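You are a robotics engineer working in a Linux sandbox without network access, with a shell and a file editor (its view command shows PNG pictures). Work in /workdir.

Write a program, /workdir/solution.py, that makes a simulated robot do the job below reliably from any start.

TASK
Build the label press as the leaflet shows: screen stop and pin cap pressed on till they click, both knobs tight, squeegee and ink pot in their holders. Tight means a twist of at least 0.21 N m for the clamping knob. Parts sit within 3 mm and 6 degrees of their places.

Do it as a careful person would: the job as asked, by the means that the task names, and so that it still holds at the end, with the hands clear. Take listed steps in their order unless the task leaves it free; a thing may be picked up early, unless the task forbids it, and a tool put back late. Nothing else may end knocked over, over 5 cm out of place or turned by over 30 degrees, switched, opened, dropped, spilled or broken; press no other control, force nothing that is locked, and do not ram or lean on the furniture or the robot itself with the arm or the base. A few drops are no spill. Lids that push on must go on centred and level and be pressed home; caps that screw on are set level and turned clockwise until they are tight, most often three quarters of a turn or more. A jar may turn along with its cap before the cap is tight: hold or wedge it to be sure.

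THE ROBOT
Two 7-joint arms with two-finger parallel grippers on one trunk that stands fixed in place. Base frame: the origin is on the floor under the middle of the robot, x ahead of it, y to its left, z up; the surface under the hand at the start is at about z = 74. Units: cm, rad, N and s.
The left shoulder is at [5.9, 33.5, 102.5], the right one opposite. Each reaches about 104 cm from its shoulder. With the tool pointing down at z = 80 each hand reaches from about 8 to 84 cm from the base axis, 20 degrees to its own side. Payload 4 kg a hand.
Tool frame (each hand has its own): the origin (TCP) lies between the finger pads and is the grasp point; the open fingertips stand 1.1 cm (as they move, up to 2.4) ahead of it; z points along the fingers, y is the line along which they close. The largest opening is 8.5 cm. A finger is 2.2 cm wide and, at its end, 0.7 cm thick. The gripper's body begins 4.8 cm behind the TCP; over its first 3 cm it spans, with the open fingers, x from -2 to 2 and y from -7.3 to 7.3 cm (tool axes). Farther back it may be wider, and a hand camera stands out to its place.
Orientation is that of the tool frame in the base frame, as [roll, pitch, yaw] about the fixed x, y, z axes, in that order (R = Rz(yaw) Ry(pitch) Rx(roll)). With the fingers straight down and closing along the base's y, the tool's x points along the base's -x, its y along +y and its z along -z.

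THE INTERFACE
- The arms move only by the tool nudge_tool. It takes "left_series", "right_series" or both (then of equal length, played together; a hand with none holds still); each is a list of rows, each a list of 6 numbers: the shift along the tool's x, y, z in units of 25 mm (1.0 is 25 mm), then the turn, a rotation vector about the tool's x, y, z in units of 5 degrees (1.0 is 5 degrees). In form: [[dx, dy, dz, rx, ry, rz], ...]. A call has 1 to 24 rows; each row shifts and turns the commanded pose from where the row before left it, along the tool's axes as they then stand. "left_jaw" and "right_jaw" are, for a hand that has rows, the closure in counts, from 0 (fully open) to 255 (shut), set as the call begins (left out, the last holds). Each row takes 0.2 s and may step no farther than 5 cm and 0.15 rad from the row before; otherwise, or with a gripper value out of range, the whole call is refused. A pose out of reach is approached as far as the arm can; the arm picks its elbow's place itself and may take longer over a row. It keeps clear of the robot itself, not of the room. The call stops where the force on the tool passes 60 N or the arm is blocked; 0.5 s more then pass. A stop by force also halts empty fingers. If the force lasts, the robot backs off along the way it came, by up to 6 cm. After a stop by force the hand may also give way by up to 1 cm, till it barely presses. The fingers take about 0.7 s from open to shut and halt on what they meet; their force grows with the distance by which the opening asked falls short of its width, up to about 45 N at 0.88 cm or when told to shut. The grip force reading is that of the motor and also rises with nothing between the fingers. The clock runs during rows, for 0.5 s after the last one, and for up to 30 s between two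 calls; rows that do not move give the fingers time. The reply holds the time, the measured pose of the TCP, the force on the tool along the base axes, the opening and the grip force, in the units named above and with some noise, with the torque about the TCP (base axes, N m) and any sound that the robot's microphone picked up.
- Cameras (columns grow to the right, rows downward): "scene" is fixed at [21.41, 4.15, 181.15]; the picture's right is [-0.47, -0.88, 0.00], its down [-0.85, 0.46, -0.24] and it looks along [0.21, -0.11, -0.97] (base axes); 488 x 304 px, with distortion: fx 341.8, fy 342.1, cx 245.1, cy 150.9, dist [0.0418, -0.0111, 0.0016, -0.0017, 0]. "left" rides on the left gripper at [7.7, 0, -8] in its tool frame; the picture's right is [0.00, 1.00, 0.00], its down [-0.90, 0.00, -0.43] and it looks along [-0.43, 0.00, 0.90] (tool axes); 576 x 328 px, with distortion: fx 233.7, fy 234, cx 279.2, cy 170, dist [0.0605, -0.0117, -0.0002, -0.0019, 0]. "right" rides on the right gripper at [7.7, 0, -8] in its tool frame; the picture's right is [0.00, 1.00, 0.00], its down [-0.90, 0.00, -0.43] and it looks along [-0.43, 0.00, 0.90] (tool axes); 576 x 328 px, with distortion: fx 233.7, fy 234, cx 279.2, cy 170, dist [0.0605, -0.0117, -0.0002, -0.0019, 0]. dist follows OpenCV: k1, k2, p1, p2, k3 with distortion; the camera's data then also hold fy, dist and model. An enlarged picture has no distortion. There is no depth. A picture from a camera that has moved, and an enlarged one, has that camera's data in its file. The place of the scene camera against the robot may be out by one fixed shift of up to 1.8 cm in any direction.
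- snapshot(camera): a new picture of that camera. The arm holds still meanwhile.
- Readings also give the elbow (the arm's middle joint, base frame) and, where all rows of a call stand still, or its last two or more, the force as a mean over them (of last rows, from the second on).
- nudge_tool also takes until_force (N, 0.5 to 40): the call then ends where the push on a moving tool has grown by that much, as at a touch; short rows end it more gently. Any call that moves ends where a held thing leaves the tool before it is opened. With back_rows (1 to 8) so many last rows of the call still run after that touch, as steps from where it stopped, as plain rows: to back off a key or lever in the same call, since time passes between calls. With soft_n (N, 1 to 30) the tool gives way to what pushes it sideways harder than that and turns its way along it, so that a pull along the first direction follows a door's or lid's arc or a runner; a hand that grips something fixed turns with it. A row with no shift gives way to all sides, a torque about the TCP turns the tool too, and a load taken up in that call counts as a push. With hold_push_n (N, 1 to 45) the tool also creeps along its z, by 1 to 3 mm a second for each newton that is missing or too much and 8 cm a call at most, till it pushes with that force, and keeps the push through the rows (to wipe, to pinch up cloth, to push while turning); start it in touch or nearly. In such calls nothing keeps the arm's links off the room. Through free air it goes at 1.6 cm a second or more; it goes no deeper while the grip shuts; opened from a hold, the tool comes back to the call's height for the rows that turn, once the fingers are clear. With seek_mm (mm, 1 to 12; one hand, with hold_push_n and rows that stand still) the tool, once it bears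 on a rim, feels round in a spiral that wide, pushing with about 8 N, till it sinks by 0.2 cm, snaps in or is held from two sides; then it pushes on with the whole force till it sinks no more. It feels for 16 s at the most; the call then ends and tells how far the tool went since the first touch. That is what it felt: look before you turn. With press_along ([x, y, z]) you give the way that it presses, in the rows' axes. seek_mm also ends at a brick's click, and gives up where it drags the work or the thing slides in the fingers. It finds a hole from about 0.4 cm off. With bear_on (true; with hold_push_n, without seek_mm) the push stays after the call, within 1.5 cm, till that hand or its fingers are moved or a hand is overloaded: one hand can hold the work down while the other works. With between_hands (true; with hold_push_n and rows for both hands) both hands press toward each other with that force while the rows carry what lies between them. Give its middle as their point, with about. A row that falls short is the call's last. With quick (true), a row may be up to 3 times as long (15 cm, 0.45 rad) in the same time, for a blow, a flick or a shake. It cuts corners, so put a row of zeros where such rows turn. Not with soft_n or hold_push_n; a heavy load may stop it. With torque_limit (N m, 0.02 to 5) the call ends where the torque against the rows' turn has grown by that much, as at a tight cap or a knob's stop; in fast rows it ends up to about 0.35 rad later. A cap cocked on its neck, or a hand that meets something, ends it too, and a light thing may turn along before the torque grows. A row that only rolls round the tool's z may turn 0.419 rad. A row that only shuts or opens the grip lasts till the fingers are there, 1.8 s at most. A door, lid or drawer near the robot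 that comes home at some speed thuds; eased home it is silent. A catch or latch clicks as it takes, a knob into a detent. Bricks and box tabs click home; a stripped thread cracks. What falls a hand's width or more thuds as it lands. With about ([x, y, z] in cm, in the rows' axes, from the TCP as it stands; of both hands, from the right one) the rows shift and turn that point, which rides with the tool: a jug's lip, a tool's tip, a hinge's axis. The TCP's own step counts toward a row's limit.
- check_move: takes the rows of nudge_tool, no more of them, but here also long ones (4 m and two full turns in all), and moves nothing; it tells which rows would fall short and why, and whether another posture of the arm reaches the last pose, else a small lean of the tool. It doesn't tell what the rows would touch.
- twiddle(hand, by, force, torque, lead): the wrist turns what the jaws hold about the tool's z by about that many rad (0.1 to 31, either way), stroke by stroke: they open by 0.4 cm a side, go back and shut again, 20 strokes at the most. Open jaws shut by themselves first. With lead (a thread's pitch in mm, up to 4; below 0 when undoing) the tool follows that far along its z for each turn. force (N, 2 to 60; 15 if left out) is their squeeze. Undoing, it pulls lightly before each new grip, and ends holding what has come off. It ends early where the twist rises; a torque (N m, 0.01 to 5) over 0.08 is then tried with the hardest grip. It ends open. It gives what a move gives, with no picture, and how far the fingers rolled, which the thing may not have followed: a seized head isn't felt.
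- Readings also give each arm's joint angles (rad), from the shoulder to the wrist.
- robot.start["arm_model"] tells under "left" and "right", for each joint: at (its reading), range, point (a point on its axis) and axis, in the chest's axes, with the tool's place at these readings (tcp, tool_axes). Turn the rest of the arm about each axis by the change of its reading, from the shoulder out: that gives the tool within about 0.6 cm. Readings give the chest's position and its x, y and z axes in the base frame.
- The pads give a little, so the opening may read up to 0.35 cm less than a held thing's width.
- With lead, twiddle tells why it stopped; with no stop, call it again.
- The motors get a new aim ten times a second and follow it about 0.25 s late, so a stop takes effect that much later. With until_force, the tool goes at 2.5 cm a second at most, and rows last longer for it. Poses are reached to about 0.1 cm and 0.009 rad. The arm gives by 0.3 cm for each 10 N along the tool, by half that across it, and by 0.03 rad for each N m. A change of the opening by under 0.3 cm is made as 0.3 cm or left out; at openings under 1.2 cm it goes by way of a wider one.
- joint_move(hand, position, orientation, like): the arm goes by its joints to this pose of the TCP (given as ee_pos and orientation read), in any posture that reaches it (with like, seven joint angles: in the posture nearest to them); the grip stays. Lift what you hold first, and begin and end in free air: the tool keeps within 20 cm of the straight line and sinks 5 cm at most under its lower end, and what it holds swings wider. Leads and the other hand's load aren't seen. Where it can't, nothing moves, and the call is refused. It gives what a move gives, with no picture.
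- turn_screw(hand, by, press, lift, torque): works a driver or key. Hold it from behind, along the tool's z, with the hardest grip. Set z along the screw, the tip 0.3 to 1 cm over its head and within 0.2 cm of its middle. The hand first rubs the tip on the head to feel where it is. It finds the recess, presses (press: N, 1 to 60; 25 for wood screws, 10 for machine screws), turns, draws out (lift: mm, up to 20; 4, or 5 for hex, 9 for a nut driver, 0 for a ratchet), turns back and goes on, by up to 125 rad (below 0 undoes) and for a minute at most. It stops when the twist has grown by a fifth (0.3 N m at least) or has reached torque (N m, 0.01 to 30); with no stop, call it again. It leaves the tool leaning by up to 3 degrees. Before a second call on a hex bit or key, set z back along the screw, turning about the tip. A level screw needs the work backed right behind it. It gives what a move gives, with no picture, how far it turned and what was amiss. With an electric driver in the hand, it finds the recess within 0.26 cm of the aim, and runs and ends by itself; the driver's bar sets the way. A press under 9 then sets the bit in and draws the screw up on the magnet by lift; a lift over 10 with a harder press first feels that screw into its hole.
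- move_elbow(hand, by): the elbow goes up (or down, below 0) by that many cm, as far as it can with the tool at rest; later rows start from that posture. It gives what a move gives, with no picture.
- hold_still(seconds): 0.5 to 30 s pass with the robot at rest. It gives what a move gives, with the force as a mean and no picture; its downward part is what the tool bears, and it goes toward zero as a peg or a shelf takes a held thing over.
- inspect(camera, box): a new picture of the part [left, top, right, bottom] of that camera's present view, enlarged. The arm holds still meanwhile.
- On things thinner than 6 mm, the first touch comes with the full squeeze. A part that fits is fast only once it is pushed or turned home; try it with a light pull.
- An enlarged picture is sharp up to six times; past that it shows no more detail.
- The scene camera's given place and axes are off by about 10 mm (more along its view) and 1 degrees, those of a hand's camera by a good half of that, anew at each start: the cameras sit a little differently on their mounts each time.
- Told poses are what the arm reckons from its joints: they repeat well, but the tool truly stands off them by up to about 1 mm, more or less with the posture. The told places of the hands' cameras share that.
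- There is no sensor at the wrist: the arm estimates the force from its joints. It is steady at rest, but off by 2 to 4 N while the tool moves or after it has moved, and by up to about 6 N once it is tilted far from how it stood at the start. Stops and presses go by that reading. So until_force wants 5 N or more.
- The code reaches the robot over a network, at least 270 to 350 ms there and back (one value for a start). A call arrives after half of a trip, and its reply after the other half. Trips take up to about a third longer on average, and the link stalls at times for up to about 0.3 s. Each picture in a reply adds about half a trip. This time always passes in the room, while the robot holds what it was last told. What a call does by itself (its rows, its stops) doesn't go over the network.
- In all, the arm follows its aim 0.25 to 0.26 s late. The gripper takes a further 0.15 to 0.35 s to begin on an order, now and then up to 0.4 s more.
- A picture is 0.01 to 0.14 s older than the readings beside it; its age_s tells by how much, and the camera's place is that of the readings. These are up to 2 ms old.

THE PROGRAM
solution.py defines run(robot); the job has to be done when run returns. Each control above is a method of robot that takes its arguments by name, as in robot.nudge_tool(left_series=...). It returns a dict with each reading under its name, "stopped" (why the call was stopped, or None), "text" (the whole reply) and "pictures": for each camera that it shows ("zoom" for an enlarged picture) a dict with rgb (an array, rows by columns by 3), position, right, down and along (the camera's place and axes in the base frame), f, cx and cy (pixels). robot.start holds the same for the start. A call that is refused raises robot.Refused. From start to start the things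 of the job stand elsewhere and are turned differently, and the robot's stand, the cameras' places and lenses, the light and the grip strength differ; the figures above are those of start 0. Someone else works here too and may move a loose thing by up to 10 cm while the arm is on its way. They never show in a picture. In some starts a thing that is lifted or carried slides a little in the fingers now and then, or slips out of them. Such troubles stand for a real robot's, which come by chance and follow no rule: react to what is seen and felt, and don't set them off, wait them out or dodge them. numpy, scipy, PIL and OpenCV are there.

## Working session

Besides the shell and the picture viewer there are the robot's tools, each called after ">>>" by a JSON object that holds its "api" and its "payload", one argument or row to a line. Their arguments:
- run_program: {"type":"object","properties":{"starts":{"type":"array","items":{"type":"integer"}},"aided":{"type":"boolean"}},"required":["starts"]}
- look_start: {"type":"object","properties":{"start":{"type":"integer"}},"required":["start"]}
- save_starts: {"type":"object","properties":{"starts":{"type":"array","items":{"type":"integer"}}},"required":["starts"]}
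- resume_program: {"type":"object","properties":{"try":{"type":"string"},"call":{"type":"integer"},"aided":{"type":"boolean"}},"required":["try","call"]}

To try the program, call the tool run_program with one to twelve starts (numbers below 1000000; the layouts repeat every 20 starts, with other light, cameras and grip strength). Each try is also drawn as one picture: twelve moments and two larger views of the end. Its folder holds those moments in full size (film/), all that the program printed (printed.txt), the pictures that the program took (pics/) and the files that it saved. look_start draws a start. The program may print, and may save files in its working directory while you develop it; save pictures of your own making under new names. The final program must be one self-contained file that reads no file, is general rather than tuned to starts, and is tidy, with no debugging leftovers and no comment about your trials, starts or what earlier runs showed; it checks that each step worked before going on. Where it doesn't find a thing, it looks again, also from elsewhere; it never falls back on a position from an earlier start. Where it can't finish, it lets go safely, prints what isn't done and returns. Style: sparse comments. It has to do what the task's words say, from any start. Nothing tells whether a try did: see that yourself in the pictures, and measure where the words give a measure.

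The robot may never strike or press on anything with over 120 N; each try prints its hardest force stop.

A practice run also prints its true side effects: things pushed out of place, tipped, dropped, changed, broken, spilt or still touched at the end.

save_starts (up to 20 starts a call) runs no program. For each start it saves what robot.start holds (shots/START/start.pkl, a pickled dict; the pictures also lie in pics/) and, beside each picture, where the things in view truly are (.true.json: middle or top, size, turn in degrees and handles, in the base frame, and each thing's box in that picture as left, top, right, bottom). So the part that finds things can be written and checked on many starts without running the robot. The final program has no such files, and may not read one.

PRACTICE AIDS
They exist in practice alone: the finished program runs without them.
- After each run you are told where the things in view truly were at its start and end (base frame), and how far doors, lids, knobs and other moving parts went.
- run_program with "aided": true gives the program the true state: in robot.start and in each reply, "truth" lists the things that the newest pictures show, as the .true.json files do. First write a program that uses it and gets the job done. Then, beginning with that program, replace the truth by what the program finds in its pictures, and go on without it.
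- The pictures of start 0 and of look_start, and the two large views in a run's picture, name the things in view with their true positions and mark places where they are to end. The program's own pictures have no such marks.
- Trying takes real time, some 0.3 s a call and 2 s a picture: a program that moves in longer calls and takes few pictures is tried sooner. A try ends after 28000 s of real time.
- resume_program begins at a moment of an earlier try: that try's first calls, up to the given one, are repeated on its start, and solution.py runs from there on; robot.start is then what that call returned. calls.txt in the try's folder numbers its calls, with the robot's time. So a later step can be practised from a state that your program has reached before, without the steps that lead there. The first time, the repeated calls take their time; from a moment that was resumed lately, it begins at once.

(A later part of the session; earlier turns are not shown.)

```bash
cd /workdir && cat src/c_fit.py src/c_hunt.py
```

```text
# ---------------------------------------------------------------- fitting shapes to pictures

class View:
    """One picture as a pinhole image. fix is the camera's true place against its told one."""

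    def __init__(self, pic, fix=None, tint=None):
        self.K = np.array([[pic["f"], 0, pic["cx"]], [0, pic.get("fy", pic["f"]), pic["cy"]], [0, 0, 1.0]])
        self.rgb = np.ascontiguousarray(pic["rgb"])
        h, w = self.rgb.shape[:2]
        self.valid = np.ones((h, w), bool)
        if pic.get("dist") is not None:
            u, v = cv2.initUndistortRectifyMap(self.K, np.array(pic["dist"], float), None, self.K, (w, h), cv2.CV_32F)
            self.rgb = cv2.remap(self.rgb, u, v, cv2.INTER_CUBIC, borderMode=cv2.BORDER_REPLICATE)
            self.valid = (u > 2) & (u < w - 3) & (v > 2) & (v < h - 3)
        axes = np.c_[pic["right"], pic["down"], pic["along"]]
        self.told = frame(pic["position"], Rotation.from_matrix(axes).as_matrix())
        self.fix = np.eye(4) if fix is None else fix
        self.tint, self.mount, self.fingers = tint, np.eye(4), []
        self.develop()

    def develop(self):
        self.f, (self.h, self.w) = self.K[0, 0], self.rgb.shape[:2]
        light = np.log(cv2.GaussianBlur(self.rgb.astype(np.float32), (0, 0), 0.7) + 30)
        grey = light.mean(2, keepdims=True)
        self.image = np.ascontiguousarray(0.58 * grey + 1.5 * (light - grey))

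    def coarse(self, point, density):
        """The same view, shrunk to about so many pixels a cm at this point."""
        view = copy.copy(self)
        s = min(1.0, density * apply(inv(self.T), point)[2] / self.f)
        size = round(self.w * s), round(self.h * s)
        sx, sy = size[0] / self.w, size[1] / self.h
        view.K = np.array([[sx, 0, sx / 2 - 0.5], [0, sy, sy / 2 - 0.5], [0, 0, 1]]) @ self.K
        view.rgb = cv2.resize(self.rgb, size, interpolation=cv2.INTER_AREA)
        view.valid = cv2.resize(np.uint8(self.valid), size, interpolation=cv2.INTER_NEAREST) > 0
        view.develop()
        gx, gy = (cv2.Sobel(view.image, -1, *d, scale=1 / 8) for d in ((1, 0), (0, 1)))
        g = np.array([((gx * math.cos(a) + gy * math.sin(a)) ** 2).sum(2) for a in np.arange(8) * math.pi / 8])
        view.edges = g / (g + 0.035 ** 2) * (g / (g + np.roll(g, 4, 0) + 1e-9)) ** 2
        return view

    def slide(self, shape, T, reach, others=()):
        """For each shift of up to reach pixels, how much of the shape's edges the coarse picture shows; and their sum."""
        k = self.visible(shape, T, others, 260)
        _, uv, normal = self.lines(shape, T, k)
        way = np.round(np.arctan2(normal[:, 1], normal[:, 0]) * 8 / math.pi).astype(int) % 8
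        edges = np.pad(self.edges, ((0, 0), (reach, reach), (reach, reach)), constant_values=0.1)
        windows = np.lib.stride_tricks.sliding_window_view(edges, (2 * reach + 1,) * 2, (1, 2))
        return np.tensordot(shape.weight[k], windows[(way, *self.cells(uv))], 1), shape.weight[k].sum() + 1e-6

    @property
    def T(self):
        return self.told @ self.fix

    @property
    def tool(self):
        return self.told @ inv(self.mount)

    @property
    def screens(self):
        return [(shape, self.tool) for shape in self.fingers]

    @property
    def eye(self):
        return self.T[:3, 3]

    def pixels(self, P):
        C = apply(inv(self.T), P)
        return (C / np.maximum(C[..., 2:], 1e-3)) @ self.K[:2].T

    def cells(self, uv):
        return (np.clip(uv[..., 1] + 0.5, 0, self.h - 1).astype(int), np.clip(uv[..., 0] + 0.5, 0, self.w - 1).astype(int))

    def inside(self, uv):
        return ((uv > 3) & (uv < (self.w - 4, self.h - 4))).all(-1) & self.valid[self.cells(uv)]

    def on_level(self, uv, z):
        uv = np.asarray(uv, float)
        d = np.concatenate([uv, np.ones(uv.shape[:-1] + (1,))], -1) @ np.linalg.inv(self.K).T @ self.T[:3, :3].T
        return self.eye + d * ((z - self.eye[2]) / np.minimum(d[..., 2], -1e-3))[..., None]

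    def open_to(self, P, others=()):
        free = self.inside(self.pixels(P))
        for shape, T in [*self.screens, *others]:
            k = np.flatnonzero(free)
            free[k] = ~shape.hides(apply(inv(T), P[k]), apply(inv(T), self.eye), 0.05)
        return free

    def visible(self, shape, T, others=(), most=700):
        eye = apply(inv(T), self.eye)
        k = shape.facing(eye)
        k = k[self.open_to(apply(T, shape.P[k]), others)]
        k = k[~shape.hides(shape.P[k], eye)]
        return k[np.linspace(0, len(k) - 1, most).astype(int)] if len(k) > most else k

    def lines(self, shape, T, k):
        """Where the edge points k fall in the picture, and the normals of their edges there."""
        P = apply(T, shape.P[k])
        uv = self.pixels(P)
        along = unit(self.pixels(P + 0.01 * shape.tangent[k] @ T[:3, :3].T) - uv)
        return P, uv, np.c_[-along[:, 1], along[:, 0]]

    def steps(self, uv, normal, reach):
        """The strength of the picture's edges along each normal, from -reach to reach pixels."""
        s = np.arange(-reach - 1, reach + 2, dtype=np.float32)
        total = 0
        for side in (-2.0, 0.0, 2.0):
            at = (uv + side * np.c_[normal[:, 1], -normal[:, 0]])[:, None] + s[:, None] * normal[:, None]
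            total = total + cv2.remap(self.image, at.astype(np.float32), None, cv2.INTER_LINEAR,
                                      borderMode=cv2.BORDER_REPLICATE)
        return np.linalg.norm(total[:, 2:] - total[:, :-2], axis=2) / 6

    def match(self, uv, normal, spread):
        """For each point the offset to the likeliest edge near it, and how clear that edge is."""
        reach = int(min(2.5 * spread.max() + 2, 45))
        g = self.steps(uv, normal, reach)
        a, b, c = g[:, :-2], g[:, 1:-1], g[:, 2:]
        s = np.arange(1 - reach, reach)
        clear = np.where((b > a) & (b >= c), b * b / (b * b + EDGE ** 2), 0)
        k = (clear * (b + 0.01) ** 0.3 * np.exp(-0.5 * (s / spread[:, None]) ** 2)).argmax(1)
        i = np.arange(len(k))
        a, b, c = a[i, k], b[i, k], c[i, k]
        return s[k] + 0.5 * (a - c) / np.minimum(a - 2 * b + c, -1e-9) * (clear[i, k] > 0), clear[i, k]

    def pull(self, shape, T, k, spread, aim=None):
        """Residuals in cm, their weights, and how they change as the shape or the camera moves."""
        P, uv, normal = self.lines(shape, T, k)
        C = apply(inv(self.T), P)
        scale = self.f / C[:, 2]
        spread = np.maximum(spread * scale, 0.9)
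        offset, clear = self.match(uv, normal, spread) if aim is None else (((aim - uv) * normal).sum(1), 1)
        g = np.c_[normal, -(normal * C[:, :2]).sum(1) / C[:, 2]]
        world = g @ self.T[:3, :3].T
        near = 1 / (1 + (offset / (0.7 * spread)) ** 2) ** 2
        return (offset / scale, shape.weight[k] * clear * near, np.c_[world, np.cross(P - T[:3, 3], world)],
                -np.c_[g, np.cross(C, g)])


EDGE = 0.014
POINT_ERROR = 0.06
SWELL = 0.03  # how far outlines may seem to stand out, or in, as a whole
FINE = 0.12, 0.08, 0.05, 0.04, 0.03, 0.03
FLAT = np.array([2.0, 2.0, 0.02, 0.002, 0.002, 0.5])
LYING = np.array([2.0, 2.0, 0.05, 0.05, 0.05, 0.5])


class Fit:
    def __init__(self, T, support, count, sigma):
        self.T, self.support, self.count, self.sigma = T, support, count, sigma


def refine(shape, T0, views, prior=FLAT, spreads=(0.3, 0.2, 0.12, 0.07, 0.04, 0.03, 0.03), others=(), start=None,
           about=None):
    """The pose near T0 at which the shape's edges lie on those of the pictures; prior holds in the frame about."""
    T = T0 if start is None else start
    about = frame(apply(T0, shape.mid)) if about is None else about
    B = np.kron(np.eye(2), about[:3, :3].T)
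    B[:3, 3:] = about[:3, :3].T @ np.cross(np.eye(3), about[:3, 3] - T0[:3, 3]).T
    stiff = B.T @ np.diag(1 / np.square(prior)) @ B
    seen = None
    for n, spread in enumerate(spreads):
        if n % 3 == 0:
            seen = [v.visible(shape, T, others) for v in views]
        H, b, got, total = np.pad(stiff, (0, 1)), np.r_[stiff @ gap(T, T0), 0], 0.0, 1e-6
        H[6, 6] = 1 / SWELL ** 2
        for v, k in zip(views, seen):
            if len(k) > 3:
                r, w, J, _ = v.pull(shape, T, k, spread)
                got, total = got + w.sum(), total + shape.weight[k].sum()
                J = np.c_[J, shape.outward(k, apply(inv(T), v.eye), J[:, :3] @ T[:3, :3])]
                w = w / max(POINT_ERROR, spread) ** 2
                H, b = H + J.T @ (J * w[:, None]), b + J.T @ (w * r)
        T = nudged(T, np.linalg.solve(H, b)[:6])
    return Fit(T, got / total, total, np.sqrt(np.diag(np.linalg.inv(H))))


def snap(shape, T, view, reach=2.5, depths=(0,), turns=(0,), density=5, others=(), level=False):
    """The pose within reach of T, across the view or on its level, at which the edges agree best."""
    mid = apply(T, shape.mid)
    small = view.coarse(mid, density)
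    scale = small.f / apply(inv(view.T), mid)[2]
    n, best = math.ceil(reach * scale), (-1, T)
    for depth, turn in itertools.product(depths, turns):
        P = frame(mid + unit(mid - view.eye) * depth, rot(Z * turn)) @ shifted(T, -mid)
        score, total = small.slide(shape, P, n, others)
        v, u = np.unravel_index(score.argmax(), score.shape)
        if score[v, u] / total > best[0]:
            shift = view.T[:3, :2] @ (u - n, v - n) / scale
            best = score[v, u] / total, shifted(P, view.on_level(view.pixels(mid + shift), mid[2]) - mid if level else shift)
    return best[1]


def best_of(shape, poses, middle, views, others=(), density=10, penalties=0):
    """Of these poses, all much like middle, the one whose edges the pictures show best."""
    score, total = 0, 1e-6
    for view in views:
        small = view.coarse(apply(middle, shape.mid), density)
        k = small.visible(shape, middle, others, 200)
        uv, ahead = (small.pixels(P @ poses[:, :3, :3].transpose(0, 2, 1) + poses[:, None, :3, 3])
                     for P in (shape.P[k], shape.P[k] + 0.01 * shape.tangent[k]))
        way = np.round(np.arctan2(*(ahead - uv).T[::-1]).T * 8 / math.pi + 4).astype(int) % 8
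        score = score + np.where(small.inside(uv), small.edges[(way, *small.cells(uv))], 0.1) @ shape.weight[k]
        total += shape.weight[k].sum()
    return poses[(score / total - penalties).argmax()]


def settle(shape, T, views, prior, reach, others=(), about=None, turns=(np.eye(4),)):
    """Refines from T, and from the best of the shifts along T's axes that reach lists, and takes the better."""
    shifts = np.array(list(itertools.product(*reach)))
    poses = T @ (np.array([frame(shift) for shift in shifts]) @ np.array(turns)[:, None]).reshape(-1, 4, 4)
    found = best_of(shape, poses, T, views, others, 10, np.tile(0.06 * np.linalg.norm(shifts, axis=1), len(turns)))
    stay, moved = (refine(shape, frame(T[:3, 3], P[:3, :3]), views, prior, (0.15, *FINE), others, P, about) for P in (T, found))
    return moved if moved.support > stay.support + 0.03 else stay


def span(reach, step=0.1):
    return np.arange(-round(reach / step), round(reach / step) + 1) * step


def calibrate(shape, T, views):
    """Moves the views' common fix and the shape together until all the views agree."""
    fix = views[0].fix
    loose = np.array([1, 1, 1, 0.03, 0.03, 0.03])
    alone = [refine(shape, snap(shape, T, v, 3, np.arange(-2, 2.1, 0.5), np.radians([-1.5, 0, 1.5])), [v], loose,
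                    np.geomspace(0.35, 0.05, 15)) for v in views]
    seen = [v.visible(shape, fit.T) for v, fit in zip(views, alone)]
    aims = [v.pixels(apply(fit.T, shape.P[k])) for v, k, fit in zip(views, seen, alone)]
    stiff = np.diag(1 / np.square([9, 9, 0.5, 0.003, 0.003, 9, 0.6, 0.6, 0.6, 0.012, 0.012, 0.012]))
    for spread in (9, 9, *np.geomspace(0.12, 0.04, 9)):
        level = frame([*T[:2, 3], TABLE], rot(Z * heading(T)))
        H, b, got, total = stiff.copy(), stiff @ np.r_[gap(T, level), -gap(np.eye(4), fix)], 0.0, 1e-6
        for v, k, aim, fit in zip(views, seen, aims, alone):
            if len(k) > 3:
                r, w, J, Jc = v.pull(shape, T, k, spread, aim if spread > 1 else None)
                got, total = got + w.sum(), total + shape.weight[k].sum()
                J, w = np.c_[J, Jc], w / POINT_ERROR ** 2 * (fit.support ** 4 if spread > 1 else 1)
                H, b = H + J.T @ (J * w[:, None]), b + J.T @ (w * r)
        d = np.linalg.solve(H, b)
        T = nudged(T, d[:6])
        fix[:] = fix @ frame(d[6:9], rot(d[9:]))
    return Fit(T, got / total, total, np.sqrt(np.diag(np.linalg.inv(H))))


# ---------------------------------------------------------------- finding things

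# Against the table's colour: the ends of a line in (red - blue, green - purple), its width, the range of brightness.
PAINTS = {
    "table": ((-0.03, 0), (0.03, 0), 0.045, -1.0, 0.4),
    "wood": ((0.14, 0), (0.27, 0.01), 0.04, -0.8, 0.3),
    "white": ((-0.24, -0.035), (-0.4, -0.06), 0.045, -0.1, 1.2),
    "metal": ((-0.17, -0.025), (-0.43, -0.07), 0.045, -0.9, 1.5),
    "steel": ((-0.2, -0.03), (0.1, 0.01), 0.045, -1.8, -0.4),
    "black": ((-0.1, -0.02), (-0.42, -0.07), 0.06, -3.0, -0.5),
    "brass": ((0.2, 0.03), (0.7, 0.2), 0.1, -1.5, 0.6),
    "orange": ((0.55, -0.06), (1.6, 0.2), 0.1, -2.0, 0.5),
    "red": ((0.4, -0.3), (1.0, -0.56), 0.11, -2.0, 0.5),
    "pink": ((-0.25, -0.17), (0.0, -0.6), 0.07, -1.0, 0.9),
    "blue": ((-0.85, -0.15), (-1.6, -0.08), 0.11, -2.0, 0.4),
    "green": ((-0.46, 0.42), (-0.58, 0.68), 0.1, -1.5, 0.4),
    "teal": ((-0.51, 0.04), (-0.7, 0.24), 0.055, -2.5, 0.3),
}


def tones(rgb):
    r, g, b = np.log(cv2.GaussianBlur(rgb.astype(np.float32), (0, 0), 0.6) + 6).transpose(2, 0, 1)
    return (r + g + b) / 3, np.dstack([r - b, g - (r + b) / 2])


def table_tint(views):
    """The table's colour in this camera: the warmest one that fills much of the pictures."""
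    tint = np.vstack([tones(cv2.blur(v.rgb, (3, 3)))[1][v.valid] for v in views])
    counts, rb, g = np.histogram2d(*tint.T, [np.arange(-0.2, 1.1, 0.02), np.arange(-0.2, 0.35, 0.02)])
    counts = cv2.GaussianBlur(counts, (0, 0), 1.2)
    i, j = np.nonzero((counts == cv2.dilate(counts, np.ones((5, 5)))) & (counts > 0.15 * counts.max()))
    return np.array([rb[i[-1]], g[j[-1]]]) + 0.01


class Canvas:
    """A coarse picture, and how well each pixel suits each paint. Pixels of known things count for nothing."""

    def __init__(self, view, point, density, known=(), top=None):
        self.full, self.view, tint = view, view.coarse(point, density), view.tint
        light, colour = tones(self.view.rgb)
        plain = np.linalg.norm(colour - tint, axis=2) < 0.09
        if plain.mean() > 0.06:
            tint, level = np.median(colour[plain], 0), np.median(light[plain])
        else:
            level = np.median(light) + 0.4
        light, colour = light - level, colour - tint
        self.suits = {}
        for paint, (a, b, width, dark, bright) in PAINTS.items():
            way = np.subtract(b, a)
            off = colour - a - np.clip((colour - a) @ way / (way @ way), 0, 1)[..., None] * way
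            miss = (off * off).sum(2) / width ** 2 + (light - np.clip(light, dark, bright)) ** 2 / 0.15 ** 2
            self.suits[paint] = np.exp(-0.5 * miss).astype(np.float32)
        self.suits["steel"] = np.maximum(0.7 * self.suits["steel"], self.suits["metal"])
        self.ground = np.maximum(self.suits["table"], self.suits["teal"])
        self.free = self.view.valid.copy()
        if top is not None:
            P = self.view.on_level(np.dstack(np.mgrid[:self.view.h, :self.view.w][::-1]), TABLE)
            self.free &= (P[..., :2] @ top[:, :2].T + top[:, 2]).max(2) < -0.5
        for shape, T in [*view.screens, *known]:
            self.cover(shape, T)

    def draw(self, shape, T, corner=(0, 0), size=None):
        """A mask for each paint of the shape."""
        labels = np.zeros(size or self.free.shape, np.uint8)
        paints = [None, *{paint: 0 for _, _, paint in shape.solids}]
        eye = apply(inv(T), self.view.eye)
        for _, P, paint in sorted(shape.solids, key=lambda solid: -norm(solid[1].mean(0) - eye)):
            uv = np.clip(self.view.pixels(apply(T, P)) - corner, -4000, 4000)
            cv2.fillConvexPoly(labels, cv2.convexHull(np.int32(uv * 8)), paints.index(paint, 1), shift=3)
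        return {paint: labels == k for k, paint in enumerate(paints) if k}

    def outline(self, shape, T):
        return np.any(list(self.draw(shape, T).values()), 0)

    def shows(self, shape, T, others):
        """The pixels at which no other body stands before this one."""
        v, u = np.nonzero(self.outline(shape, T))
        rays = self.view.on_level(np.c_[u, v], self.view.eye[2] - 100) - self.view.eye
        eye, rays = apply(inv(T), self.view.eye), rays @ T[:3, :3]
        depth = np.ones(len(u))
        for planes, _, _ in shape.solids:
            b = rays @ planes[:, :3].T
            t = -(planes[:, :3] @ eye + planes[:, 3]) / np.where(np.abs(b) < 1e-9, 1e-9, b)
            enter, leave = np.where(b < 0, t, 0).max(1), np.where(b < 0, 1, t).min(1)
            depth = np.where(enter < leave, np.minimum(depth, enter), depth)
        mask = np.zeros(self.free.shape, bool)
        mask[v, u] = (depth < 1) & self.view.open_to(apply(T, eye + rays * depth[:, None] - 0.15 * unit(rays)), others)
        return mask

    def cover(self, shape, T, margin=1):
        if apply(inv(self.view.T) @ T, shape.corners)[:, 2].max() > 1:
            self.free &= cv2.dilate(np.uint8(self.outline(shape, T)), np.ones((2 * margin + 1,) * 2)) == 0

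    def gain(self, paint):
        ground = self.suits["table"] if paint == "teal" else self.ground
        return np.float32((self.suits[paint] - (1 - self.suits[paint]) * (0.3 + 0.7 * ground)) * self.free)

    def scale(self, point):
        return self.view.f / apply(inv(self.view.T), point)[2]

    def judge(self, shape, T):
        """How well the colours agree where the shape shows, that area in square cm, and its share of the whole."""
        masks = self.draw(shape, T)
        shown = sum((m & self.free).sum() for m in masks.values()) + 1e-6
        whole = sum(m.sum() for m in masks.values()) / max(self.view.inside(self.view.pixels(apply(T, shape.P))).mean(), 0.01)
        gain = sum(self.gain(paint)[m].sum() for paint, m in masks.items() if paint)
        return gain / shown, shown / self.scale(apply(T, shape.mid)) ** 2, shown / (whole + 1e-6)

    def guesses(self, kind, rest, level, uv, reach):
        """The poses of this rest, with their middles within reach pixels of uv, that suit the colours best."""
        shape, view = kind.shape, self.view
        height = level + apply(rest, shape.mid)[2]
        spot = view.on_level(uv, height)
        half = int(shape.radius * self.scale(spot) * 1.3) + 2
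        corner = np.int32(uv) - half
        pad = half + reach
        gains = {paint: np.pad(self.gain(paint), pad)[corner[1] + half:, corner[0] + half:][:2 * pad + 1, :2 * pad + 1]
                 for paint in kind.paints}
        period, found = kind.period(rest), []
        for yaw in np.linspace(0, period, math.ceil(period / np.clip(1.0 / shape.radius, 0.07, 0.3)), endpoint=False):
            T = frame([*spot[:2], level], rot(Z * yaw)) @ rest
            masks = self.draw(shape, T, corner, (2 * half + 1,) * 2)
            score = sum(cv2.matchTemplate(gains[paint], np.float32(masks[paint]), cv2.TM_CCORR) for paint in kind.paints)
            v, u = np.unravel_index(score.argmax(), score.shape)
            there = view.on_level(np.add(uv, (u - reach, v - reach)), height)
            found.append((score[v, u] / self.scale(spot) ** 2, shifted(T, there - spot)))
        scores = [score for score, _ in found]
        peaks = [f for k, f in enumerate(found) if scores[k] >= max(scores[k - 1], scores[(k + 1) % len(found)])]
        return sorted(peaks, key=lambda f: -f[0])[:4]

    def identify(self, kinds, blob, levels, upset=(), others=()):
        """The thing that explains most of this blob, or None."""
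        v, u = np.nonzero(blob & self.free)
        if len(u) < 12:
            return None
        uv, reach = ((u.min() + u.max()) // 2, (v.min() + v.max()) // 2), int(max(np.ptp(u), np.ptp(v)) // 2 + 6)
        scale = self.scale(self.view.on_level(uv, levels[0]))
        near = (cv2.dilate(np.uint8(blob), np.ones((11, 11))) > 0) & self.free
        area = {paint: suits[near].sum() / scale ** 2 for paint, suits in self.suits.items()}
        guesses = [(score, T, kind, rest)
                   for kind in kinds if all(area[p] > 0.3 for p in kind.paints - {"brass", "black", "wood", "pink", "white"})
                   for rest in (kind.all_rests if kind in upset else kind.rests) for level in levels
                   for score, T in self.guesses(kind, rest, level, uv, reach)]
        guesses.sort(key=lambda g: -g[0])
        best, merit = None, 0.0
        for score, T, kind, rest in guesses[:16]:
            if score < max(0.5 * guesses[0][0], 0.6):
                break
            step, prior = np.clip(0.35 / kind.shape.radius, 0.025, 0.12), FLAT if np.allclose(rest, kind.rests[0]) else LYING
            for start in (T, snap(kind.shape, T, self.full, 0.6, turns=(-step, 0, step), density=8, others=others, level=True)):
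                fit = refine(kind.shape, start, [self.full], prior, others=others)
                colour, shown, share = self.judge(kind.shape, fit.T)
                worth = shown * colour + 3 * math.sqrt(shown) * (fit.support - 0.3)
                note("cand", kind.name, apply(fit.T, kind.shape.mid), worth, colour, fit.support, share) if __name__ != "<run_path>" else None  #dev
                if colour > 0.3 and fit.support > 0.15 and share > 0.6 and worth > merit:
                    best, merit = Thing(kind, fit.T), worth
                    best.quality = colour + fit.support
        return best

    def blobs(self, level, least=1.2):
        """Patches that nothing known accounts for."""
        strange = cv2.morphologyEx(np.uint8((self.ground < 0.15) & self.free), cv2.MORPH_OPEN, np.ones((3, 3)))
        count, labels, stats, middles = cv2.connectedComponentsWithStats(cv2.morphologyEx(strange, cv2.MORPH_CLOSE, np.ones((3, 3))))
        return [labels == k for k in np.argsort(-stats[:, cv2.CC_STAT_AREA])
                if k and stats[k, cv2.CC_STAT_AREA] > least * self.scale(self.view.on_level(middles[k], level)) ** 2]

    def footprint(self, blob, level):
        """Points round the blob at this level."""
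        return self.view.on_level(cv2.convexHull(cv2.findNonZero(np.uint8(blob)))[:, 0], level)


def find_base(view, kind=BASE):
    below = view.on_level((view.w / 2, view.h / 2), TABLE)
    canvas = Canvas(view, below, 3)
    teal = cv2.morphologyEx(np.uint8((canvas.suits["teal"] > 0.3) & canvas.free), cv2.MORPH_OPEN, np.ones((5, 5)))
    count, _, stats, middles = cv2.connectedComponentsWithStats(teal)
    if count < 2:
        return None
    uv = np.int32(middles[1 + stats[1:, cv2.CC_STAT_AREA].argmax()])
    fits = []
    for score, T in canvas.guesses(kind, shifted(np.eye(4), -kind.shape.mid * (1, 1, 0)), TABLE, uv, 24):
        if score > 150:
            T = snap(kind.shape, T, view, 2, np.arange(-1.5, 2, 0.75), np.radians([-3, -1.5, 0, 1.5, 3]))
            fits.append(refine(kind.shape, T, [view], np.array([1, 1, 1, 0.02, 0.02, 0.05]), np.geomspace(0.4, 0.1, 9)))
    return max(fits, key=lambda fit: fit.support, default=None)


GRID = np.dstack(np.mgrid[0:131, -110:91, 74:75][..., 0]).astype(float)


def survey_map(views):
    """For each cell of GRID: 1 where bare table was seen, -1 where only other things, else 0."""
    cells = np.zeros(GRID.shape[:2], np.float32)
    for view in views:
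        canvas = Canvas(view, view.on_level((view.w / 2, view.h / 2), TABLE), 9)
        bare = cv2.morphologyEx(np.uint8(canvas.suits["table"] > 0.4), cv2.MORPH_OPEN, np.ones((5, 5)))
        _, labels, stats, _ = cv2.connectedComponentsWithStats(bare)
        bare = (bare > 0) & (stats[labels, cv2.CC_STAT_AREA] > 0.15 * stats[1:, cv2.CC_STAT_AREA].max(initial=0))
        uv = canvas.view.pixels(GRID)
        at = canvas.view.cells(uv)
        seen = canvas.view.inside(uv) & canvas.free[at]
        cells[seen & (cells == 0)] = -1
        cells[seen & bare[at]] = 1
    return cells


def find_leaflet(cells, views):
    """The leaflet stands where a long strip without table has table before it and at both ends."""
    best, T = 0.45, None
    for yaw in np.radians(np.arange(-140, -39, 2)):
        x, y = np.moveaxis(np.dstack(np.mgrid[-27:28, -27:28]) @ rot(Z * yaw)[:2, :2], 2, 0)
        board = (abs(x) < 20) & (y > 0.3) & (y < 7)
        front, ends = (abs(x) < 21) & (y < -0.3) & (y > -4), (abs(x) > 22) & (abs(x) < 25.5) & (y > -1) & (y < 5)
        mask = front / front.sum() + ends / ends.sum() - 2 * board / board.sum()
        score = cv2.filter2D(cells, -1, np.float32(mask / 4), borderType=cv2.BORDER_CONSTANT)
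        if score.max() > best:
            best, T = score.max(), frame(GRID[np.unravel_index(score.argmax(), score.shape)], rot(Z * yaw))
    return None if T is None else refine(LEAFLET.shape, T, views, np.array([1, 1, 0.02, 0.002, 0.002, 0.03]), (1, 0.8, 0.6, 0.4, 0.3)).T


def mouth_seen(T, view):
    """Whether the end of the cap that faces the camera is the one with the hole; None if neither end shows."""
    eye = apply(inv(T), view.eye)
    x = 0.04 if eye[0] < 1.1 else 2.16
    spots = [apply(T, np.c_[np.full(12, x), circle(r, 12)]) for r in (0.2, 0.7)]
    if abs(unit(eye - (x, 0, 0))[0]) < 0.22 or view.open_to(np.vstack(spots)).mean() < 0.8:
        return None
    red = cv2.GaussianBlur(view.rgb[..., 0].astype(np.float32), (0, 0), 1) + 6
    middle, face = (np.median(red[view.cells(view.pixels(P))]) for P in spots)
    note("mouth", x, round(middle / face, 2), round(unit(eye - (x, 0, 0))[0], 2))  #dev
    return middle < 0.8 * face


def mouth_first(T, view):
    """The cap's pose, turned end for end if the picture says so."""
    seen = mouth_seen(T, view)
    if seen is None or seen == (apply(inv(T), view.eye)[0] < 1.1):
        return T
    return T @ frame([2.2, 0, 0], rot(Z * math.pi))
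```

```bash
cd /workdir && cat src/d_hand.py src/e_plan.py
```

```text
# ---------------------------------------------------------------- the arms

OPEN = 8.5
ALOFT = TABLE + 27


class Trouble(Exception):
    """A step went wrong in a way that a fresh look and a new try may mend."""


class Dropped(Trouble):
    pass


class Moved(Trouble):
    pass


class Shifted(Trouble):
    pass


class Lost(Trouble):
    pass


def fingertip(width):
    """How far the fingertips stand ahead of the TCP at this opening."""
    return math.sqrt(5.7 ** 2 - (width / 2 - 0.55) ** 2) - 3.25


def finger_outlines(width):
    y, z = width / 2, fingertip(width)
    pad = np.array([[y, z - 4], [y + 1.3, z - 4], [y + 1.3, z - 0.9], [y + 0.7, z], [y, z]])
    links = np.array([[0.6, -9], [7, -9], [max(7, y + 3.1), -6.5], [y + 3.1, z - 4.1], [y + 1.3, z - 3.6], [y, z - 3.8], [0.6, -7]])
    return (pad, 1.1), (links, 1.85)


@functools.lru_cache(None)
def finger_shape(width):
    s = Shape()
    for (outline, half), side in itertools.product(finger_outlines(width), (1, -1)):
        s.prism(outline * (side, 1), -half, half, ALONG_X, top=0, foot=0, side=0)
    return s.done()


def box_points(low, high, pitch):
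    grid = np.meshgrid(*[np.linspace(a, b, math.ceil((b - a) / pitch) + 1) for a, b in zip(low, high)])
    P = np.stack(grid, -1).reshape(-1, 3)
    return P[(np.isclose(P, low) | np.isclose(P, high)).any(1)]


@functools.lru_cache(None)
def hand_points(width):
    """Points on the skin of the fingers, and of the rest of the hand up to the wrist."""
    groups = []
    for (outline, half), pitch in zip(finger_outlines(width), (0.55, 1.2)):
        ring = np.vstack([np.linspace(a, b, math.ceil(norm(b - a) / pitch), endpoint=False)
                          for a, b in zip(outline, np.roll(outline, -1, 0))])
        groups.append(np.array([(x, side * y, z) for x in np.linspace(-half, half, 4) for y, z in ring for side in (1, -1)]))
    body = [groups[1], box_points((-1.8, -2.4, -6), (1.8, 2.4, -4.8), 1.2), box_points((-5.8, -2.5, -11.6), (-3, 2.5, -8), 1.8),
            box_points((6.4, -2.3, -11.5), (10, 2.3, -7.8), 1.8), box_points((4, -4.6, -17), (7.8, 4.6, -14), 3)]
    body += [np.c_[circle(3.9 if z > -13 else 4.9, 12), np.full(12, z)] for z in np.arange(-10, -37, -3.0)]
    return groups[0], np.vstack(body)


class Arm:
    """The arm's reach, from the joint model taken as a shoulder, an elbow and a wrist."""

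    SWIVELS = np.radians([0, -15, 15, -30, 30])

    def __init__(self, model, chest):
        self.limits = np.array(model["range"])
        points, axes, T = [], [], np.eye(4)
        for point, axis, at in zip(np.array(model["point"]), unit(model["axis"]), model["at"]):
            points.append(apply(T, point))
            axes.append(T[:3, :3] @ axis)
            T = T @ frame(point) @ spin(-at * axis) @ frame(-point)
        self.signs = np.sign(np.array(axes)[::2, 2])
        self.home = T[:3, :3] @ np.array(model["tool_axes"]).T
        self.shoulder = np.array(model["point"][1]) + chest
        self.upper, self.fore = points[3][2] - points[1][2], points[5][2] - points[3][2]
        self.tool = apply(T, model["tcp"])[2] - points[5][2]

    def postures(self, poses):
        """Joint angles for each pose and each swivel of the elbow, and the shoulder's distance from the wrist."""
        d = poses[:, :3, 3] - poses[:, :3, 2] * self.tool - self.shoulder
        stretch = np.linalg.norm(d, axis=1)
        D = np.clip(stretch, 12, self.upper + self.fore - 0.01)[:, None, None]
        d = unit(d)[:, None]
        up = unit(Z - d * d[..., 2:])
        out = np.cos(self.SWIVELS)[:, None] * up + np.sin(self.SWIVELS)[:, None] * np.cross(d, up)
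        a = (self.upper ** 2 - self.fore ** 2 + D * D) / (2 * D)
        elbow = a * d + np.sqrt(self.upper ** 2 - a * a) * out
        z1, z2 = unit(elbow), unit(D * d - elbow)
        y = unit(np.cross(z1, z2))
        upper = np.stack([np.cross(y, z1), y, z1], -1)
        wrist = np.stack([np.cross(y, z2), y, z2], -2) @ (poses[:, None, :3, :3] @ self.home.T)

        def ball(M):
            return np.arctan2(M[..., 1, 2], M[..., 0, 2]), np.arccos(np.clip(M[..., 2, 2], -1, 1)), np.arctan2(M[..., 2, 1], -M[..., 2, 0])

        q = np.stack([*ball(upper), np.arccos(np.clip((z1 * z2).sum(-1), -1, 1)), *ball(wrist)], -1)
        q[..., ::2] *= self.signs
        return q, stretch

    def elbow_top(self, T):
        return self.shoulder[2] + self.upper * math.cos(self.postures(T[None])[0][0, 0, 1])

    def ease(self, poses):
        """A cost for each pose that grows near the joints' ends and is infinite out of reach, and its posture."""
        q, stretch = self.postures(np.array(poses).reshape(-1, 4, 4))
        room = np.minimum(q - self.limits[:, 0], self.limits[:, 1] - q)
        cost = (np.clip(0.35 - room, 0, None) ** 2).sum(-1) * 12 + np.abs(self.SWIVELS) * 0.5
        cost += np.clip(0.3 - q[..., 5], 0, None) * 2 + np.clip(np.abs(q[..., 4]) - 1.6, 0, None)
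        cost[room.min(-1) < 0.07] = np.inf
        k = cost.argmin(1)
        i = np.arange(len(k))
        far = stretch - (self.upper + self.fore - 5)
        return cost[i, k] + np.where(far > 4, np.inf, np.clip(far, 0, None) * 0.15), q[i, k]


def swing(A, B, lap=0, step=4.8, turn=0.145):
    """Poses from A to B in steps that a row may take; lap 1 rolls the long way round."""
    axis = np.cross(A[:3, 2], B[:3, 2])
    tilt = unit(axis) * math.atan2(norm(axis), A[:3, 2] @ B[:3, 2])
    roll = rotvec((rot(tilt) @ A[:3, :3]).T @ B[:3, :3])[2]
    roll -= lap * math.copysign(2 * math.pi, roll)
    shift = B[:3, 3] - A[:3, 3]
    n = max(1, math.ceil(max(norm(shift) / step, math.hypot(norm(tilt), roll) / turn)))
    return [frame(A[:3, 3] + s * shift, rot(s * tilt) @ A[:3, :3] @ rot(s * roll * Z)) for s in np.arange(1, n + 1) / n]


def rows_through(poses):
    steps = [inv(A) @ B for A, B in zip(poses, poses[1:])]
    return [[float(x) for x in np.r_[S[:3, 3] / 2.5, rotvec(S[:3, :3]) / rad(5)].round(5)] for S in steps]


class Hand:
    def __init__(self, job, name):
        self.job, self.robot, self.name = job, job.robot, name
        start = self.robot.start
        self.arm = Arm(start["arm_model"][name], np.array(start["chest position"]))
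        self.side = 1 if name == "left" else -1
        self.fix, self.offset, self.bias, self.mounts = np.eye(4), np.eye(4), np.zeros(3), []
        self.held, self.grip, self.width, self.tint = None, None, 0.0, None
        self.parked, self.mean, self.usual = False, self.told, np.zeros(3)
        self.lens = start["pictures"][name]
        self.first = self.take_in(self.lens)

    def reading(self, what):
        return np.array(self.job.state[f"{self.name}_{what}"], float)

    @property
    def opening(self):
        return float(self.reading("opening"))

    @property
    def told(self):
        return frame(self.reading("ee_pos"), Rotation.from_euler("xyz", self.reading("orientation")).as_matrix())

    @property
    def T(self):
        """The tool's pose, in the terms of the camera's last picture; offset is what the base's look has added."""
        return self.offset @ shifted(self.told, self.bias)

    @property
    def load(self):
        """The held thing's corners."""
        return apply(self.T @ self.grip, self.held.shape.corners)

    @property
    def camera(self):
        return self.T @ self.mount @ self.fix

    def take_in(self, pic):
        view = View(pic, self.fix, self.tint)
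        if len(self.mounts) < 12:
            self.mounts.append(inv(self.told) @ view.told)
            mounts = np.array(self.mounts)
            self.mount = frame(mounts[:, :3, 3].mean(0), Rotation.from_matrix(mounts[:, :3, :3]).mean().as_matrix())
        view.mount, view.fingers = self.mount, [finger_shape(round(self.opening, 1))]
        self.bias = view.tool[:3, 3] - self.told[:3, 3]
        view.told = self.offset @ view.told
        return view

    def picture(self, points=None, margin=1.0):
        """The whole view, or an enlargement round these points."""
        lens = self.lens
        h, w = lens["rgb"].shape[:2]
        if points is not None:
            C = apply(inv(self.camera), np.reshape(points, (-1, 3)))
            C = C[C[:, 2] > 2]
        if points is None or not len(C):
            return self.take_in(self.job.call("snapshot", camera=self.name)["pictures"][self.name])
        xy = C[:, :2] / C[:, 2:]
        r2 = np.minimum((xy * xy).sum(1, keepdims=True), 2.5)
        k1, k2 = lens.get("dist", (0, 0))[:2]
        uv = xy * (1 + k1 * r2 + k2 * r2 * r2) * lens["f"] + (lens["cx"], lens["cy"])
        pad = margin * lens["f"] / C[:, 2].mean()
        low, high = np.clip(uv.min(0) - pad, 0, (w, h)), np.clip(uv.max(0) + pad, 0, (w, h))
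        size = np.array([w, h]) * np.clip(((high - low) / (w, h)).max(), 1 / 6, 1)
        low = np.clip((low + high - size) / 2, 0, (w, h) - size)
        box = [int(v) for v in (*low, *(low + size))]
        return self.take_in(self.job.call("inspect", camera=self.name, box=box)["pictures"]["zoom"])

    def play(self, rows, jaw=None, **options):
        if jaw is not None:
            options[f"{self.name}_jaw"] = int(np.clip(round(255 * (1 - jaw / OPEN)), 0, 255))
        for k in range(0, len(rows), 24):
            reply = self.job.call("nudge_tool", **{f"{self.name}_series": rows[k:k + 24]}, **options)
            self.reckon(rows[k:k + 24])
            if reply["stopped"]:
                break
        return reply

    def reckon(self, rows):
        """Each move ends with an error of its own; mean is the pose about which they scatter."""
        for row in np.array(rows):
            self.mean = self.mean @ frame(row[:3] * 2.5, rot(row[3:] * rad(5)))
        miss = gap(self.mean, self.told)
        self.mean = nudged(self.mean, miss * (0.35 if norm(miss[:3]) < 0.17 and norm(miss[3:]) < 0.012 else 1))

    def rows_to(self, T, step):
        A = self.offset @ shifted(self.mean, self.bias)
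        return rows_through([A, *swing(A, T, step=step)])

    def line(self, T, step=4.8, jaw=None, rest=0, **options):
        return self.play(self.rows_to(T, step) + [[0.0] * 6] * rest, jaw, **options)

    def set_jaw(self, width):
        return self.play([[0.0] * 6], width)

    def push(self, T, force, step=0.25):
        """Moves on to T, slowly, till the push has grown by force."""
        reply = self.line(T, max(step, norm(gap(self.T, T)[:3]) / 22), until_force=force)
        self.check()
        return reply

    def bear(self, way, force, rows=3, **options):
        """Presses along the way with this force."""
        reply = self.play([[0.0] * 6] * rows, hold_push_n=force, press_along=(way @ self.T[:3, :3]).tolist(), **options)
        self.check()
        return reply

    def at(self, T, within=0.6):
        d = gap(self.T, T)
        return norm(d[:3]) < within and norm(d[3:]) < within * 0.05

    def can_follow(self, poses):
        keep = np.unique(np.linspace(0, len(poses) - 1, min(24, len(poses))).round().astype(int))
        rows = rows_through([self.T] + [poses[k] for k in keep])
        return "fall short" not in self.robot.check_move(**{f"{self.name}_series": rows})["text"]

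    def can_reach(self, T):
        """Whether the robot has any posture for this pose."""
        text = self.robot.check_move(**{f"{self.name}_series": rows_through([self.T, *swing(self.T, T, step=25, turn=0.5)])})["text"]
        return "fall short" not in text or "another posture" in text

    def roll_room(self, poses):
        """How near the last joint would come to its end along the poses."""
        q = self.arm.postures(np.array([self.T, *poses]))[0][:, 0]
        wrist = np.unwrap(q[:, 6] + np.cos(np.minimum(q[:, 5], math.pi / 2)) * np.unwrap(q[:, 4]))
        now = self.reading("joint angles")
        end = now[6] + math.cos(min(abs(now[5]), math.pi / 2)) * now[4] + wrist[-1] - wrist[0]
        return self.arm.limits[6, 1] - abs(end)

    def skin(self, T, width, every=2):
        P = np.vstack(hand_points(round(width, 1)))[::every]
        if self.held:
            P = np.r_[P, apply(self.grip, self.held.shape.corners)]
        return apply(T, P)

    def hull(self):
        """A tree of points on the whole arm as it stands."""
        joints = self.arm.shoulder, self.reading("elbow"), self.T[:3, 3] - self.T[:3, 2] * self.arm.tool
        ball = unit(box_points((-1, -1, -1), (1, 1, 1), 0.7)) * 5.2
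        links = [P + ball for A, B in zip(joints, joints[1:]) for P in np.linspace(A, B, 14)]
        return cKDTree(np.vstack([self.skin(self.T, self.opening, 1), *links]))

    def routes(self, T, width):
        """Ways to T over everything on the table and round the other arm, simplest first."""
        A, job = self.T, self.job
        other = job.other(self).hull()

        def apart(P):
            return other.query(self.skin(P, width), distance_upper_bound=6)[0].min()

        least = min(4.5, apart(A) - 0.7, apart(T) - 0.7)
        lift = max(TABLE + 9.0 - self.skin(P, width)[:, 2].min() + P[2, 3] for P in (A, *swing(A, T, step=20, turn=0.4)))
        middle = (A[:3, 3] + T[:3, 3]) / 2 - self.arm.shoulder
        detours = [None] + [self.arm.shoulder[:2] + unit(middle[:2]) * r for r in (45, 35)]
        asides = (0,) if job.other(self).parked else (0, 12, 22)
        for extra, aside, via, lap in itertools.product((0, 3, 7, 14), asides, detours, (0, 1)):
            B, C = (shifted(P, Z * max(0, lift + extra - P[2, 3])) for P in (A, T))
            near = [norm(P[:3, 3] - job.other(self).T[:3, 3]) < 45 for P in (A, T)]
            E, F = (shifted(P, Y * self.side * aside * k) for P, k in zip((B, C), near))
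            bend = np.zeros(3) if via is None else np.r_[via - (E[:2, 3] + F[:2, 3]) / 2, 0]
            length = norm(F[:3, 3] - E[:3, 3]) + 1e-3
            cruise = swing(E, F, lap, step=4.8 * length / (length + 3.2 * norm(bend)))
            cruise = [shifted(P, bend * math.sin(math.pi * (k + 1) / len(cruise))) for k, P in enumerate(cruise)]
            if len(cruise) > 70 or self.roll_room(cruise) < -0.35:
                continue
            up, out, back, down = (swing(P, Q) if norm(gap(P, Q)) > 0.05 else [] for P, Q in ((A, B), (B, E), (F, C), (C, T)))
            route = up + out + cruise + back + down
            if (all(job.clearance(self.skin(P, width), 1.2, [self.held]) >= 1.2 for P in (out + cruise + back)[:-1])
                    and all(apart(P) >= least for P in route)):
                yield route

    def travel(self, T, jaw=None, then=(), alone=True):
        """Carries the tool to T, in a posture from which the poses in then can be reached."""
        onward = [P for A, B in zip([T, *then], then) for P in swing(A, B)]
        if alone:
            self.job.make_way(self)
        self.parked, self.offset = False, frame(self.usual)
        # High up the shoulder is near its dead point, and straight moves wind the arm up.
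        high = not self.held and self.T[2, 3] > ALOFT - 1
        if high or not self.glide(T, jaw, onward) or (self.wound > 1.8 and not self.held):
            self.reposture(T)
            if not self.glide(T, jaw, onward):
                raise Trouble(f"the {self.name} arm can't get there")
        if alone and 0.7 < self.wound < 1.5:
            self.check(self.job.call("move_elbow", hand=self.name, by=0.7 * (self.arm.elbow_top(self.T) - self.reading("elbow")[2])))
        if not self.at(T) or (onward and not self.can_follow(onward)):
            raise Trouble(f"the {self.name} arm can't get there")

    @property
    def wound(self):
        return abs(self.reading("joint angles")[2])

    def glide(self, T, jaw, onward):
        for route in itertools.islice(self.routes(T, max(self.opening, jaw or 0)), 4):
            if self.can_follow(route + onward):
                self.check(self.play(rows_through([self.T, *route]), jaw))
                if not self.at(T):
                    self.check(self.line(T))
                return True
        return False

    def reposture(self, T):
        """Goes by the joints, elbow up, to somewhere over T."""
        inward = np.r_[self.arm.shoulder[:2] - T[:2, 3], 0]
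        aloft = [shifted(T, Z * max(0, ALOFT - T[2, 3]) * k + inward * pull) for k, pull in ((1, 0), (1, 0.12), (0.6, 0), (1, 0.25), (1, -0.3))]
        choices = [(P, q) for P, cost, q in zip(aloft, *self.arm.ease(aloft))
                   if cost < np.inf and self.job.clearance(self.skin(P, OPEN), 4, [self.held]) >= 4][:2]
        out = self.T[:3, 3] - self.arm.shoulder
        hub = frame([*(self.arm.shoulder[:2] + unit(out[:2]) * 36), ALOFT + 6], self.T[:3, :3])
        for start in (shifted(self.T, Z * max(0, ALOFT - self.T[2, 3])), hub):
            if choices and not self.at(start, 1.5):
                self.check(self.line(start))
            for P, q in choices:
                try:
                    self.check(self.job.call("joint_move", hand=self.name, position=P[:3, 3].tolist(), like=q.tolist(),
                                             orientation=Rotation.from_matrix(P[:3, :3]).as_euler("xyz").tolist()))
                except self.robot.Refused:
                    continue
                return self.reckon([])

    def check(self, reply=None):
        if self.held and self.opening < self.width - 0.45:
            raise Dropped(f"the {self.held.name} slipped out of the fingers")
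        if reply and reply["stopped"]:
            raise Trouble(f"the {self.name} arm was stopped: {reply['stopped']}")
        return reply

    def looking(self, point, distance, azimuth, tilt, roll=0.0):
        """The tool's pose for a view of the point, tilted from straight down toward the azimuth."""
        R = rot(Z * azimuth) @ rot(-Y * tilt) @ np.c_[-Y, -X, -Z] @ rot(Z * roll)
        return frame(point - R[:, 2] * distance, R) @ inv(self.mount)


# ---------------------------------------------------------------- choosing a hand and a grasp

HOVER = 7.0


@functools.lru_cache(None)
def grasps_of(kind):
    """Poses of the tool in the part's frame, with their widths and costs."""
    found = []
    for middle, axis, width, most, least in kind.pinches:
        skin = np.vstack(hand_points(round(width + 0.5, 1)))
        for angle, side, bite in itertools.product(range(0, 360, 15), (1, -1), np.arange(most, least - 0.01, -0.25)):
            z, y = rot(axis * rad(angle)) @ np.roll(axis, 1), side * axis
            G = frame(middle + z * (bite - fingertip(width)), np.c_[np.cross(y, z), y, z])
            if kind.shape.distance(apply(G, skin), 0.05) >= 0.05:
                found.append((G, width, 0.7 * (most - bite) + 0.3 * abs(math.sin(2 * rad(angle)))))
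    return tuple(np.array(column) for column in zip(*found))


@functools.lru_cache(None)
def hand_corners(width):
    return tuple(P[ConvexHull(P).vertices] for P in hand_points(width))


class Plan:
    """The hand takes the thing with the tool at grasp in its frame, and brings it to the target."""

    def __init__(self, hand, key, grasp, width, target, final):
        self.hand, self.key, self.grasp, self.width, self.target, self.final = hand, key, grasp, width, target, final


class Planner:
    def __init__(self, job, thing):
        self.job, self.thing, self.kind = job, thing, thing.kind
        self.G, self.widths, self.costs = grasps_of(thing.kind)

    def candidates(self, T):
        """The pairs of a like turn and a grasp that come from above and keep off the table, and the tool's poses."""
        tools = T @ self.kind.alike[:, None] @ self.G
        fine = (abs(tools[..., 2, 1]) < 0.3) & (tools[..., 2, 2] < -0.3)
        for width in set(self.widths):
            i, j = np.nonzero(fine & (self.widths == width))
            for P, margin in zip(hand_corners(round(width, 1)), (0.1, 0.5)):
                fine[i, j] &= (tools[i, j, 2, :3] @ P.T).min(1, initial=99) + tools[i, j, 2, 3] > self.job.level + margin
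        i, j = np.nonzero(fine)
        return i, j, tools[i, j]

    def strain(self, hand, tools):
        tilt = np.arccos(np.clip(-tools[:, 2, 2], -1, 1))
        return hand.arm.ease(tools)[0] + 0.6 * tilt ** 2 + 4 * abs(tools[:, 2, 1])

    def room(self, tool, width, least):
        fingers, body = hand_points(round(min(width, OPEN), 1))
        return min(self.job.clearance(apply(tool, fingers), least + 0.1, [self.thing]),
                   self.job.clearance(apply(tool, body), least + 0.45, [self.thing]) - 0.35) >= least

    def options(self, hand, way, spare, least):
        """For each grasp its cost along the way, and the like turn of the part that makes it so."""
        i, j, tools = self.candidates(way[-1])
        moves = [T @ inv(way[-1]) for T in way]
        strain = np.max([self.strain(hand, move @ tools) for move in moves], 0)
        cost, turn = np.full(len(self.G), np.inf), np.zeros(len(self.G), int)
        for k in strain.argsort()[:np.isfinite(strain).sum()]:
            if cost[j[k]] == np.inf and all(self.room(move @ tools[k], self.widths[j[k]] + extra, least)
                                            for move, extra in [(moves[-1], 0), *((move, spare) for move in moves[::-1])]):
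                cost[j[k]], turn[j[k]] = strain[k], i[k]
        return cost, turn

    def on_table(self, hand, T):
        return self.options(hand, [shifted(T, Z * h) for h in (HOVER, HOVER / 2, 0)], 0.9, 0.1)

    def rough(self, hand, T):
        """The costs of on_table, were nothing in the way."""
        _, j, tools = self.candidates(T)
        cost = np.full(len(self.G), np.inf)
        np.minimum.at(cost, j, self.strain(hand, tools))
        return cost

    def halts(self):
        """Poses on the table in which the thing might be set down and gripped anew."""
        kind, now = self.kind, self.thing.T[2, :3]
        usual = (kind.alike[:, :3, :3] @ kind.rests[0][2, :3] @ now).max() > 0.95
        for spot in self.job.free_spots(self.thing):
            for rest in kind.all_rests[:1 if usual else None]:
                for yaw in np.arange(0, kind.period(rest) - 0.01, rad(20)):
                    yield frame([*spot, self.job.level], rot(Z * yaw)) @ rest

    def refuges(self, hand):
        """The halts at which the hand can set the thing down as it holds it now, easiest first."""
        found = []
        for T in self.halts():
            T = max(T @ self.kind.alike, key=lambda P: P[2, :3] @ hand.grip[2, :3] * -1 - abs(P[2, :3] @ hand.grip[1, :3]))
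            for P in (T, frame(T[:3, 3]) @ spin(Z * math.pi) @ frame(R=T[:3, :3])):
                tool = P @ inv(hand.grip)
                found.append((self.strain(hand, tool[None])[0] + norm(gap(hand.T, tool) * (0.02, 0.02, 0, 0.3, 0.3, 0.3)), P, tool))
        found.sort(key=lambda f: f[0])
        return [P for cost, P, tool in found[:40] if cost < np.inf and self.room(tool, hand.width + 1, 0.0)]

    def plan(self, way, finishers):
        """The next move toward the end of the way: straight there, or to a halt on the table."""
        hands, bans = self.job.hands, self.job.bans
        own = np.array([[cost + bans.get((self.kind, hand, j), 0) for j, cost in enumerate(self.costs)] for hand in hands])
        pick, pick_turn = map(np.array, zip(*[self.on_table(hand, self.thing.T) for hand in hands]))
        place, place_turn = map(np.array, zip(*[self.options(hand, way, 0.7, 0.02) for hand in hands]))
        place[[hand not in finishers for hand in hands]] += 20
        if self.kind is KNOB:
            place[:, self.G[:, 2, 2] > -0.999] = np.inf  # it is turned in the grasp that sets it on
        pick, target, final = pick + own, way[-1], True
        note("plan", self.kind.name, np.isfinite(pick).sum(1), np.isfinite(place).sum(1), (pick + place).min(1).round(2))  #dev
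        if (pick + place).min() > 5:
            halt = self.relay(pick, place, own)
            if halt and halt[0] + 2.5 < (pick + place).min():
                (_, target, place, place_turn), final = halt, False
        h, j = np.unravel_index((pick + place).argmin(), pick.shape)
        if pick[h, j] + place[h, j] == np.inf:
            raise Trouble(f"no grasp suits the {self.kind.name}")
        self.thing.T = self.thing.T @ self.kind.alike[pick_turn[h, j]]
        return Plan(hands[h], (self.kind, hands[h], j), self.G[j], self.widths[j], target @ self.kind.alike[place_turn[h, j]], final)

    def relay(self, pick, place, own):
        halts, hands = list(self.halts()), self.job.hands
        if not halts:
            return None
        M, checked = np.array([[self.rough(hand, T) for hand in hands] for T in halts]), {}
        for _ in range(25):
            onward = place
            for _ in range(3):
                rest = (M + own + onward).min((1, 2))
                onward = np.minimum(place, (M + rest[:, None, None] + 2.5).min(0))
            total = (pick + M).min((1, 2)) + rest
            k = total.argmin()
            if total[k] == np.inf:
                break
            if k in checked:
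                note("relay", total[k].round(2), halts[k][:3, 3].round(1), halts[k][2, :3].round(2))  #dev
                return total[k], halts[k], M[k], checked[k]
            M[k], checked[k] = map(np.array, zip(*[self.on_table(hand, halts[k]) for hand in hands]))
        return None
```

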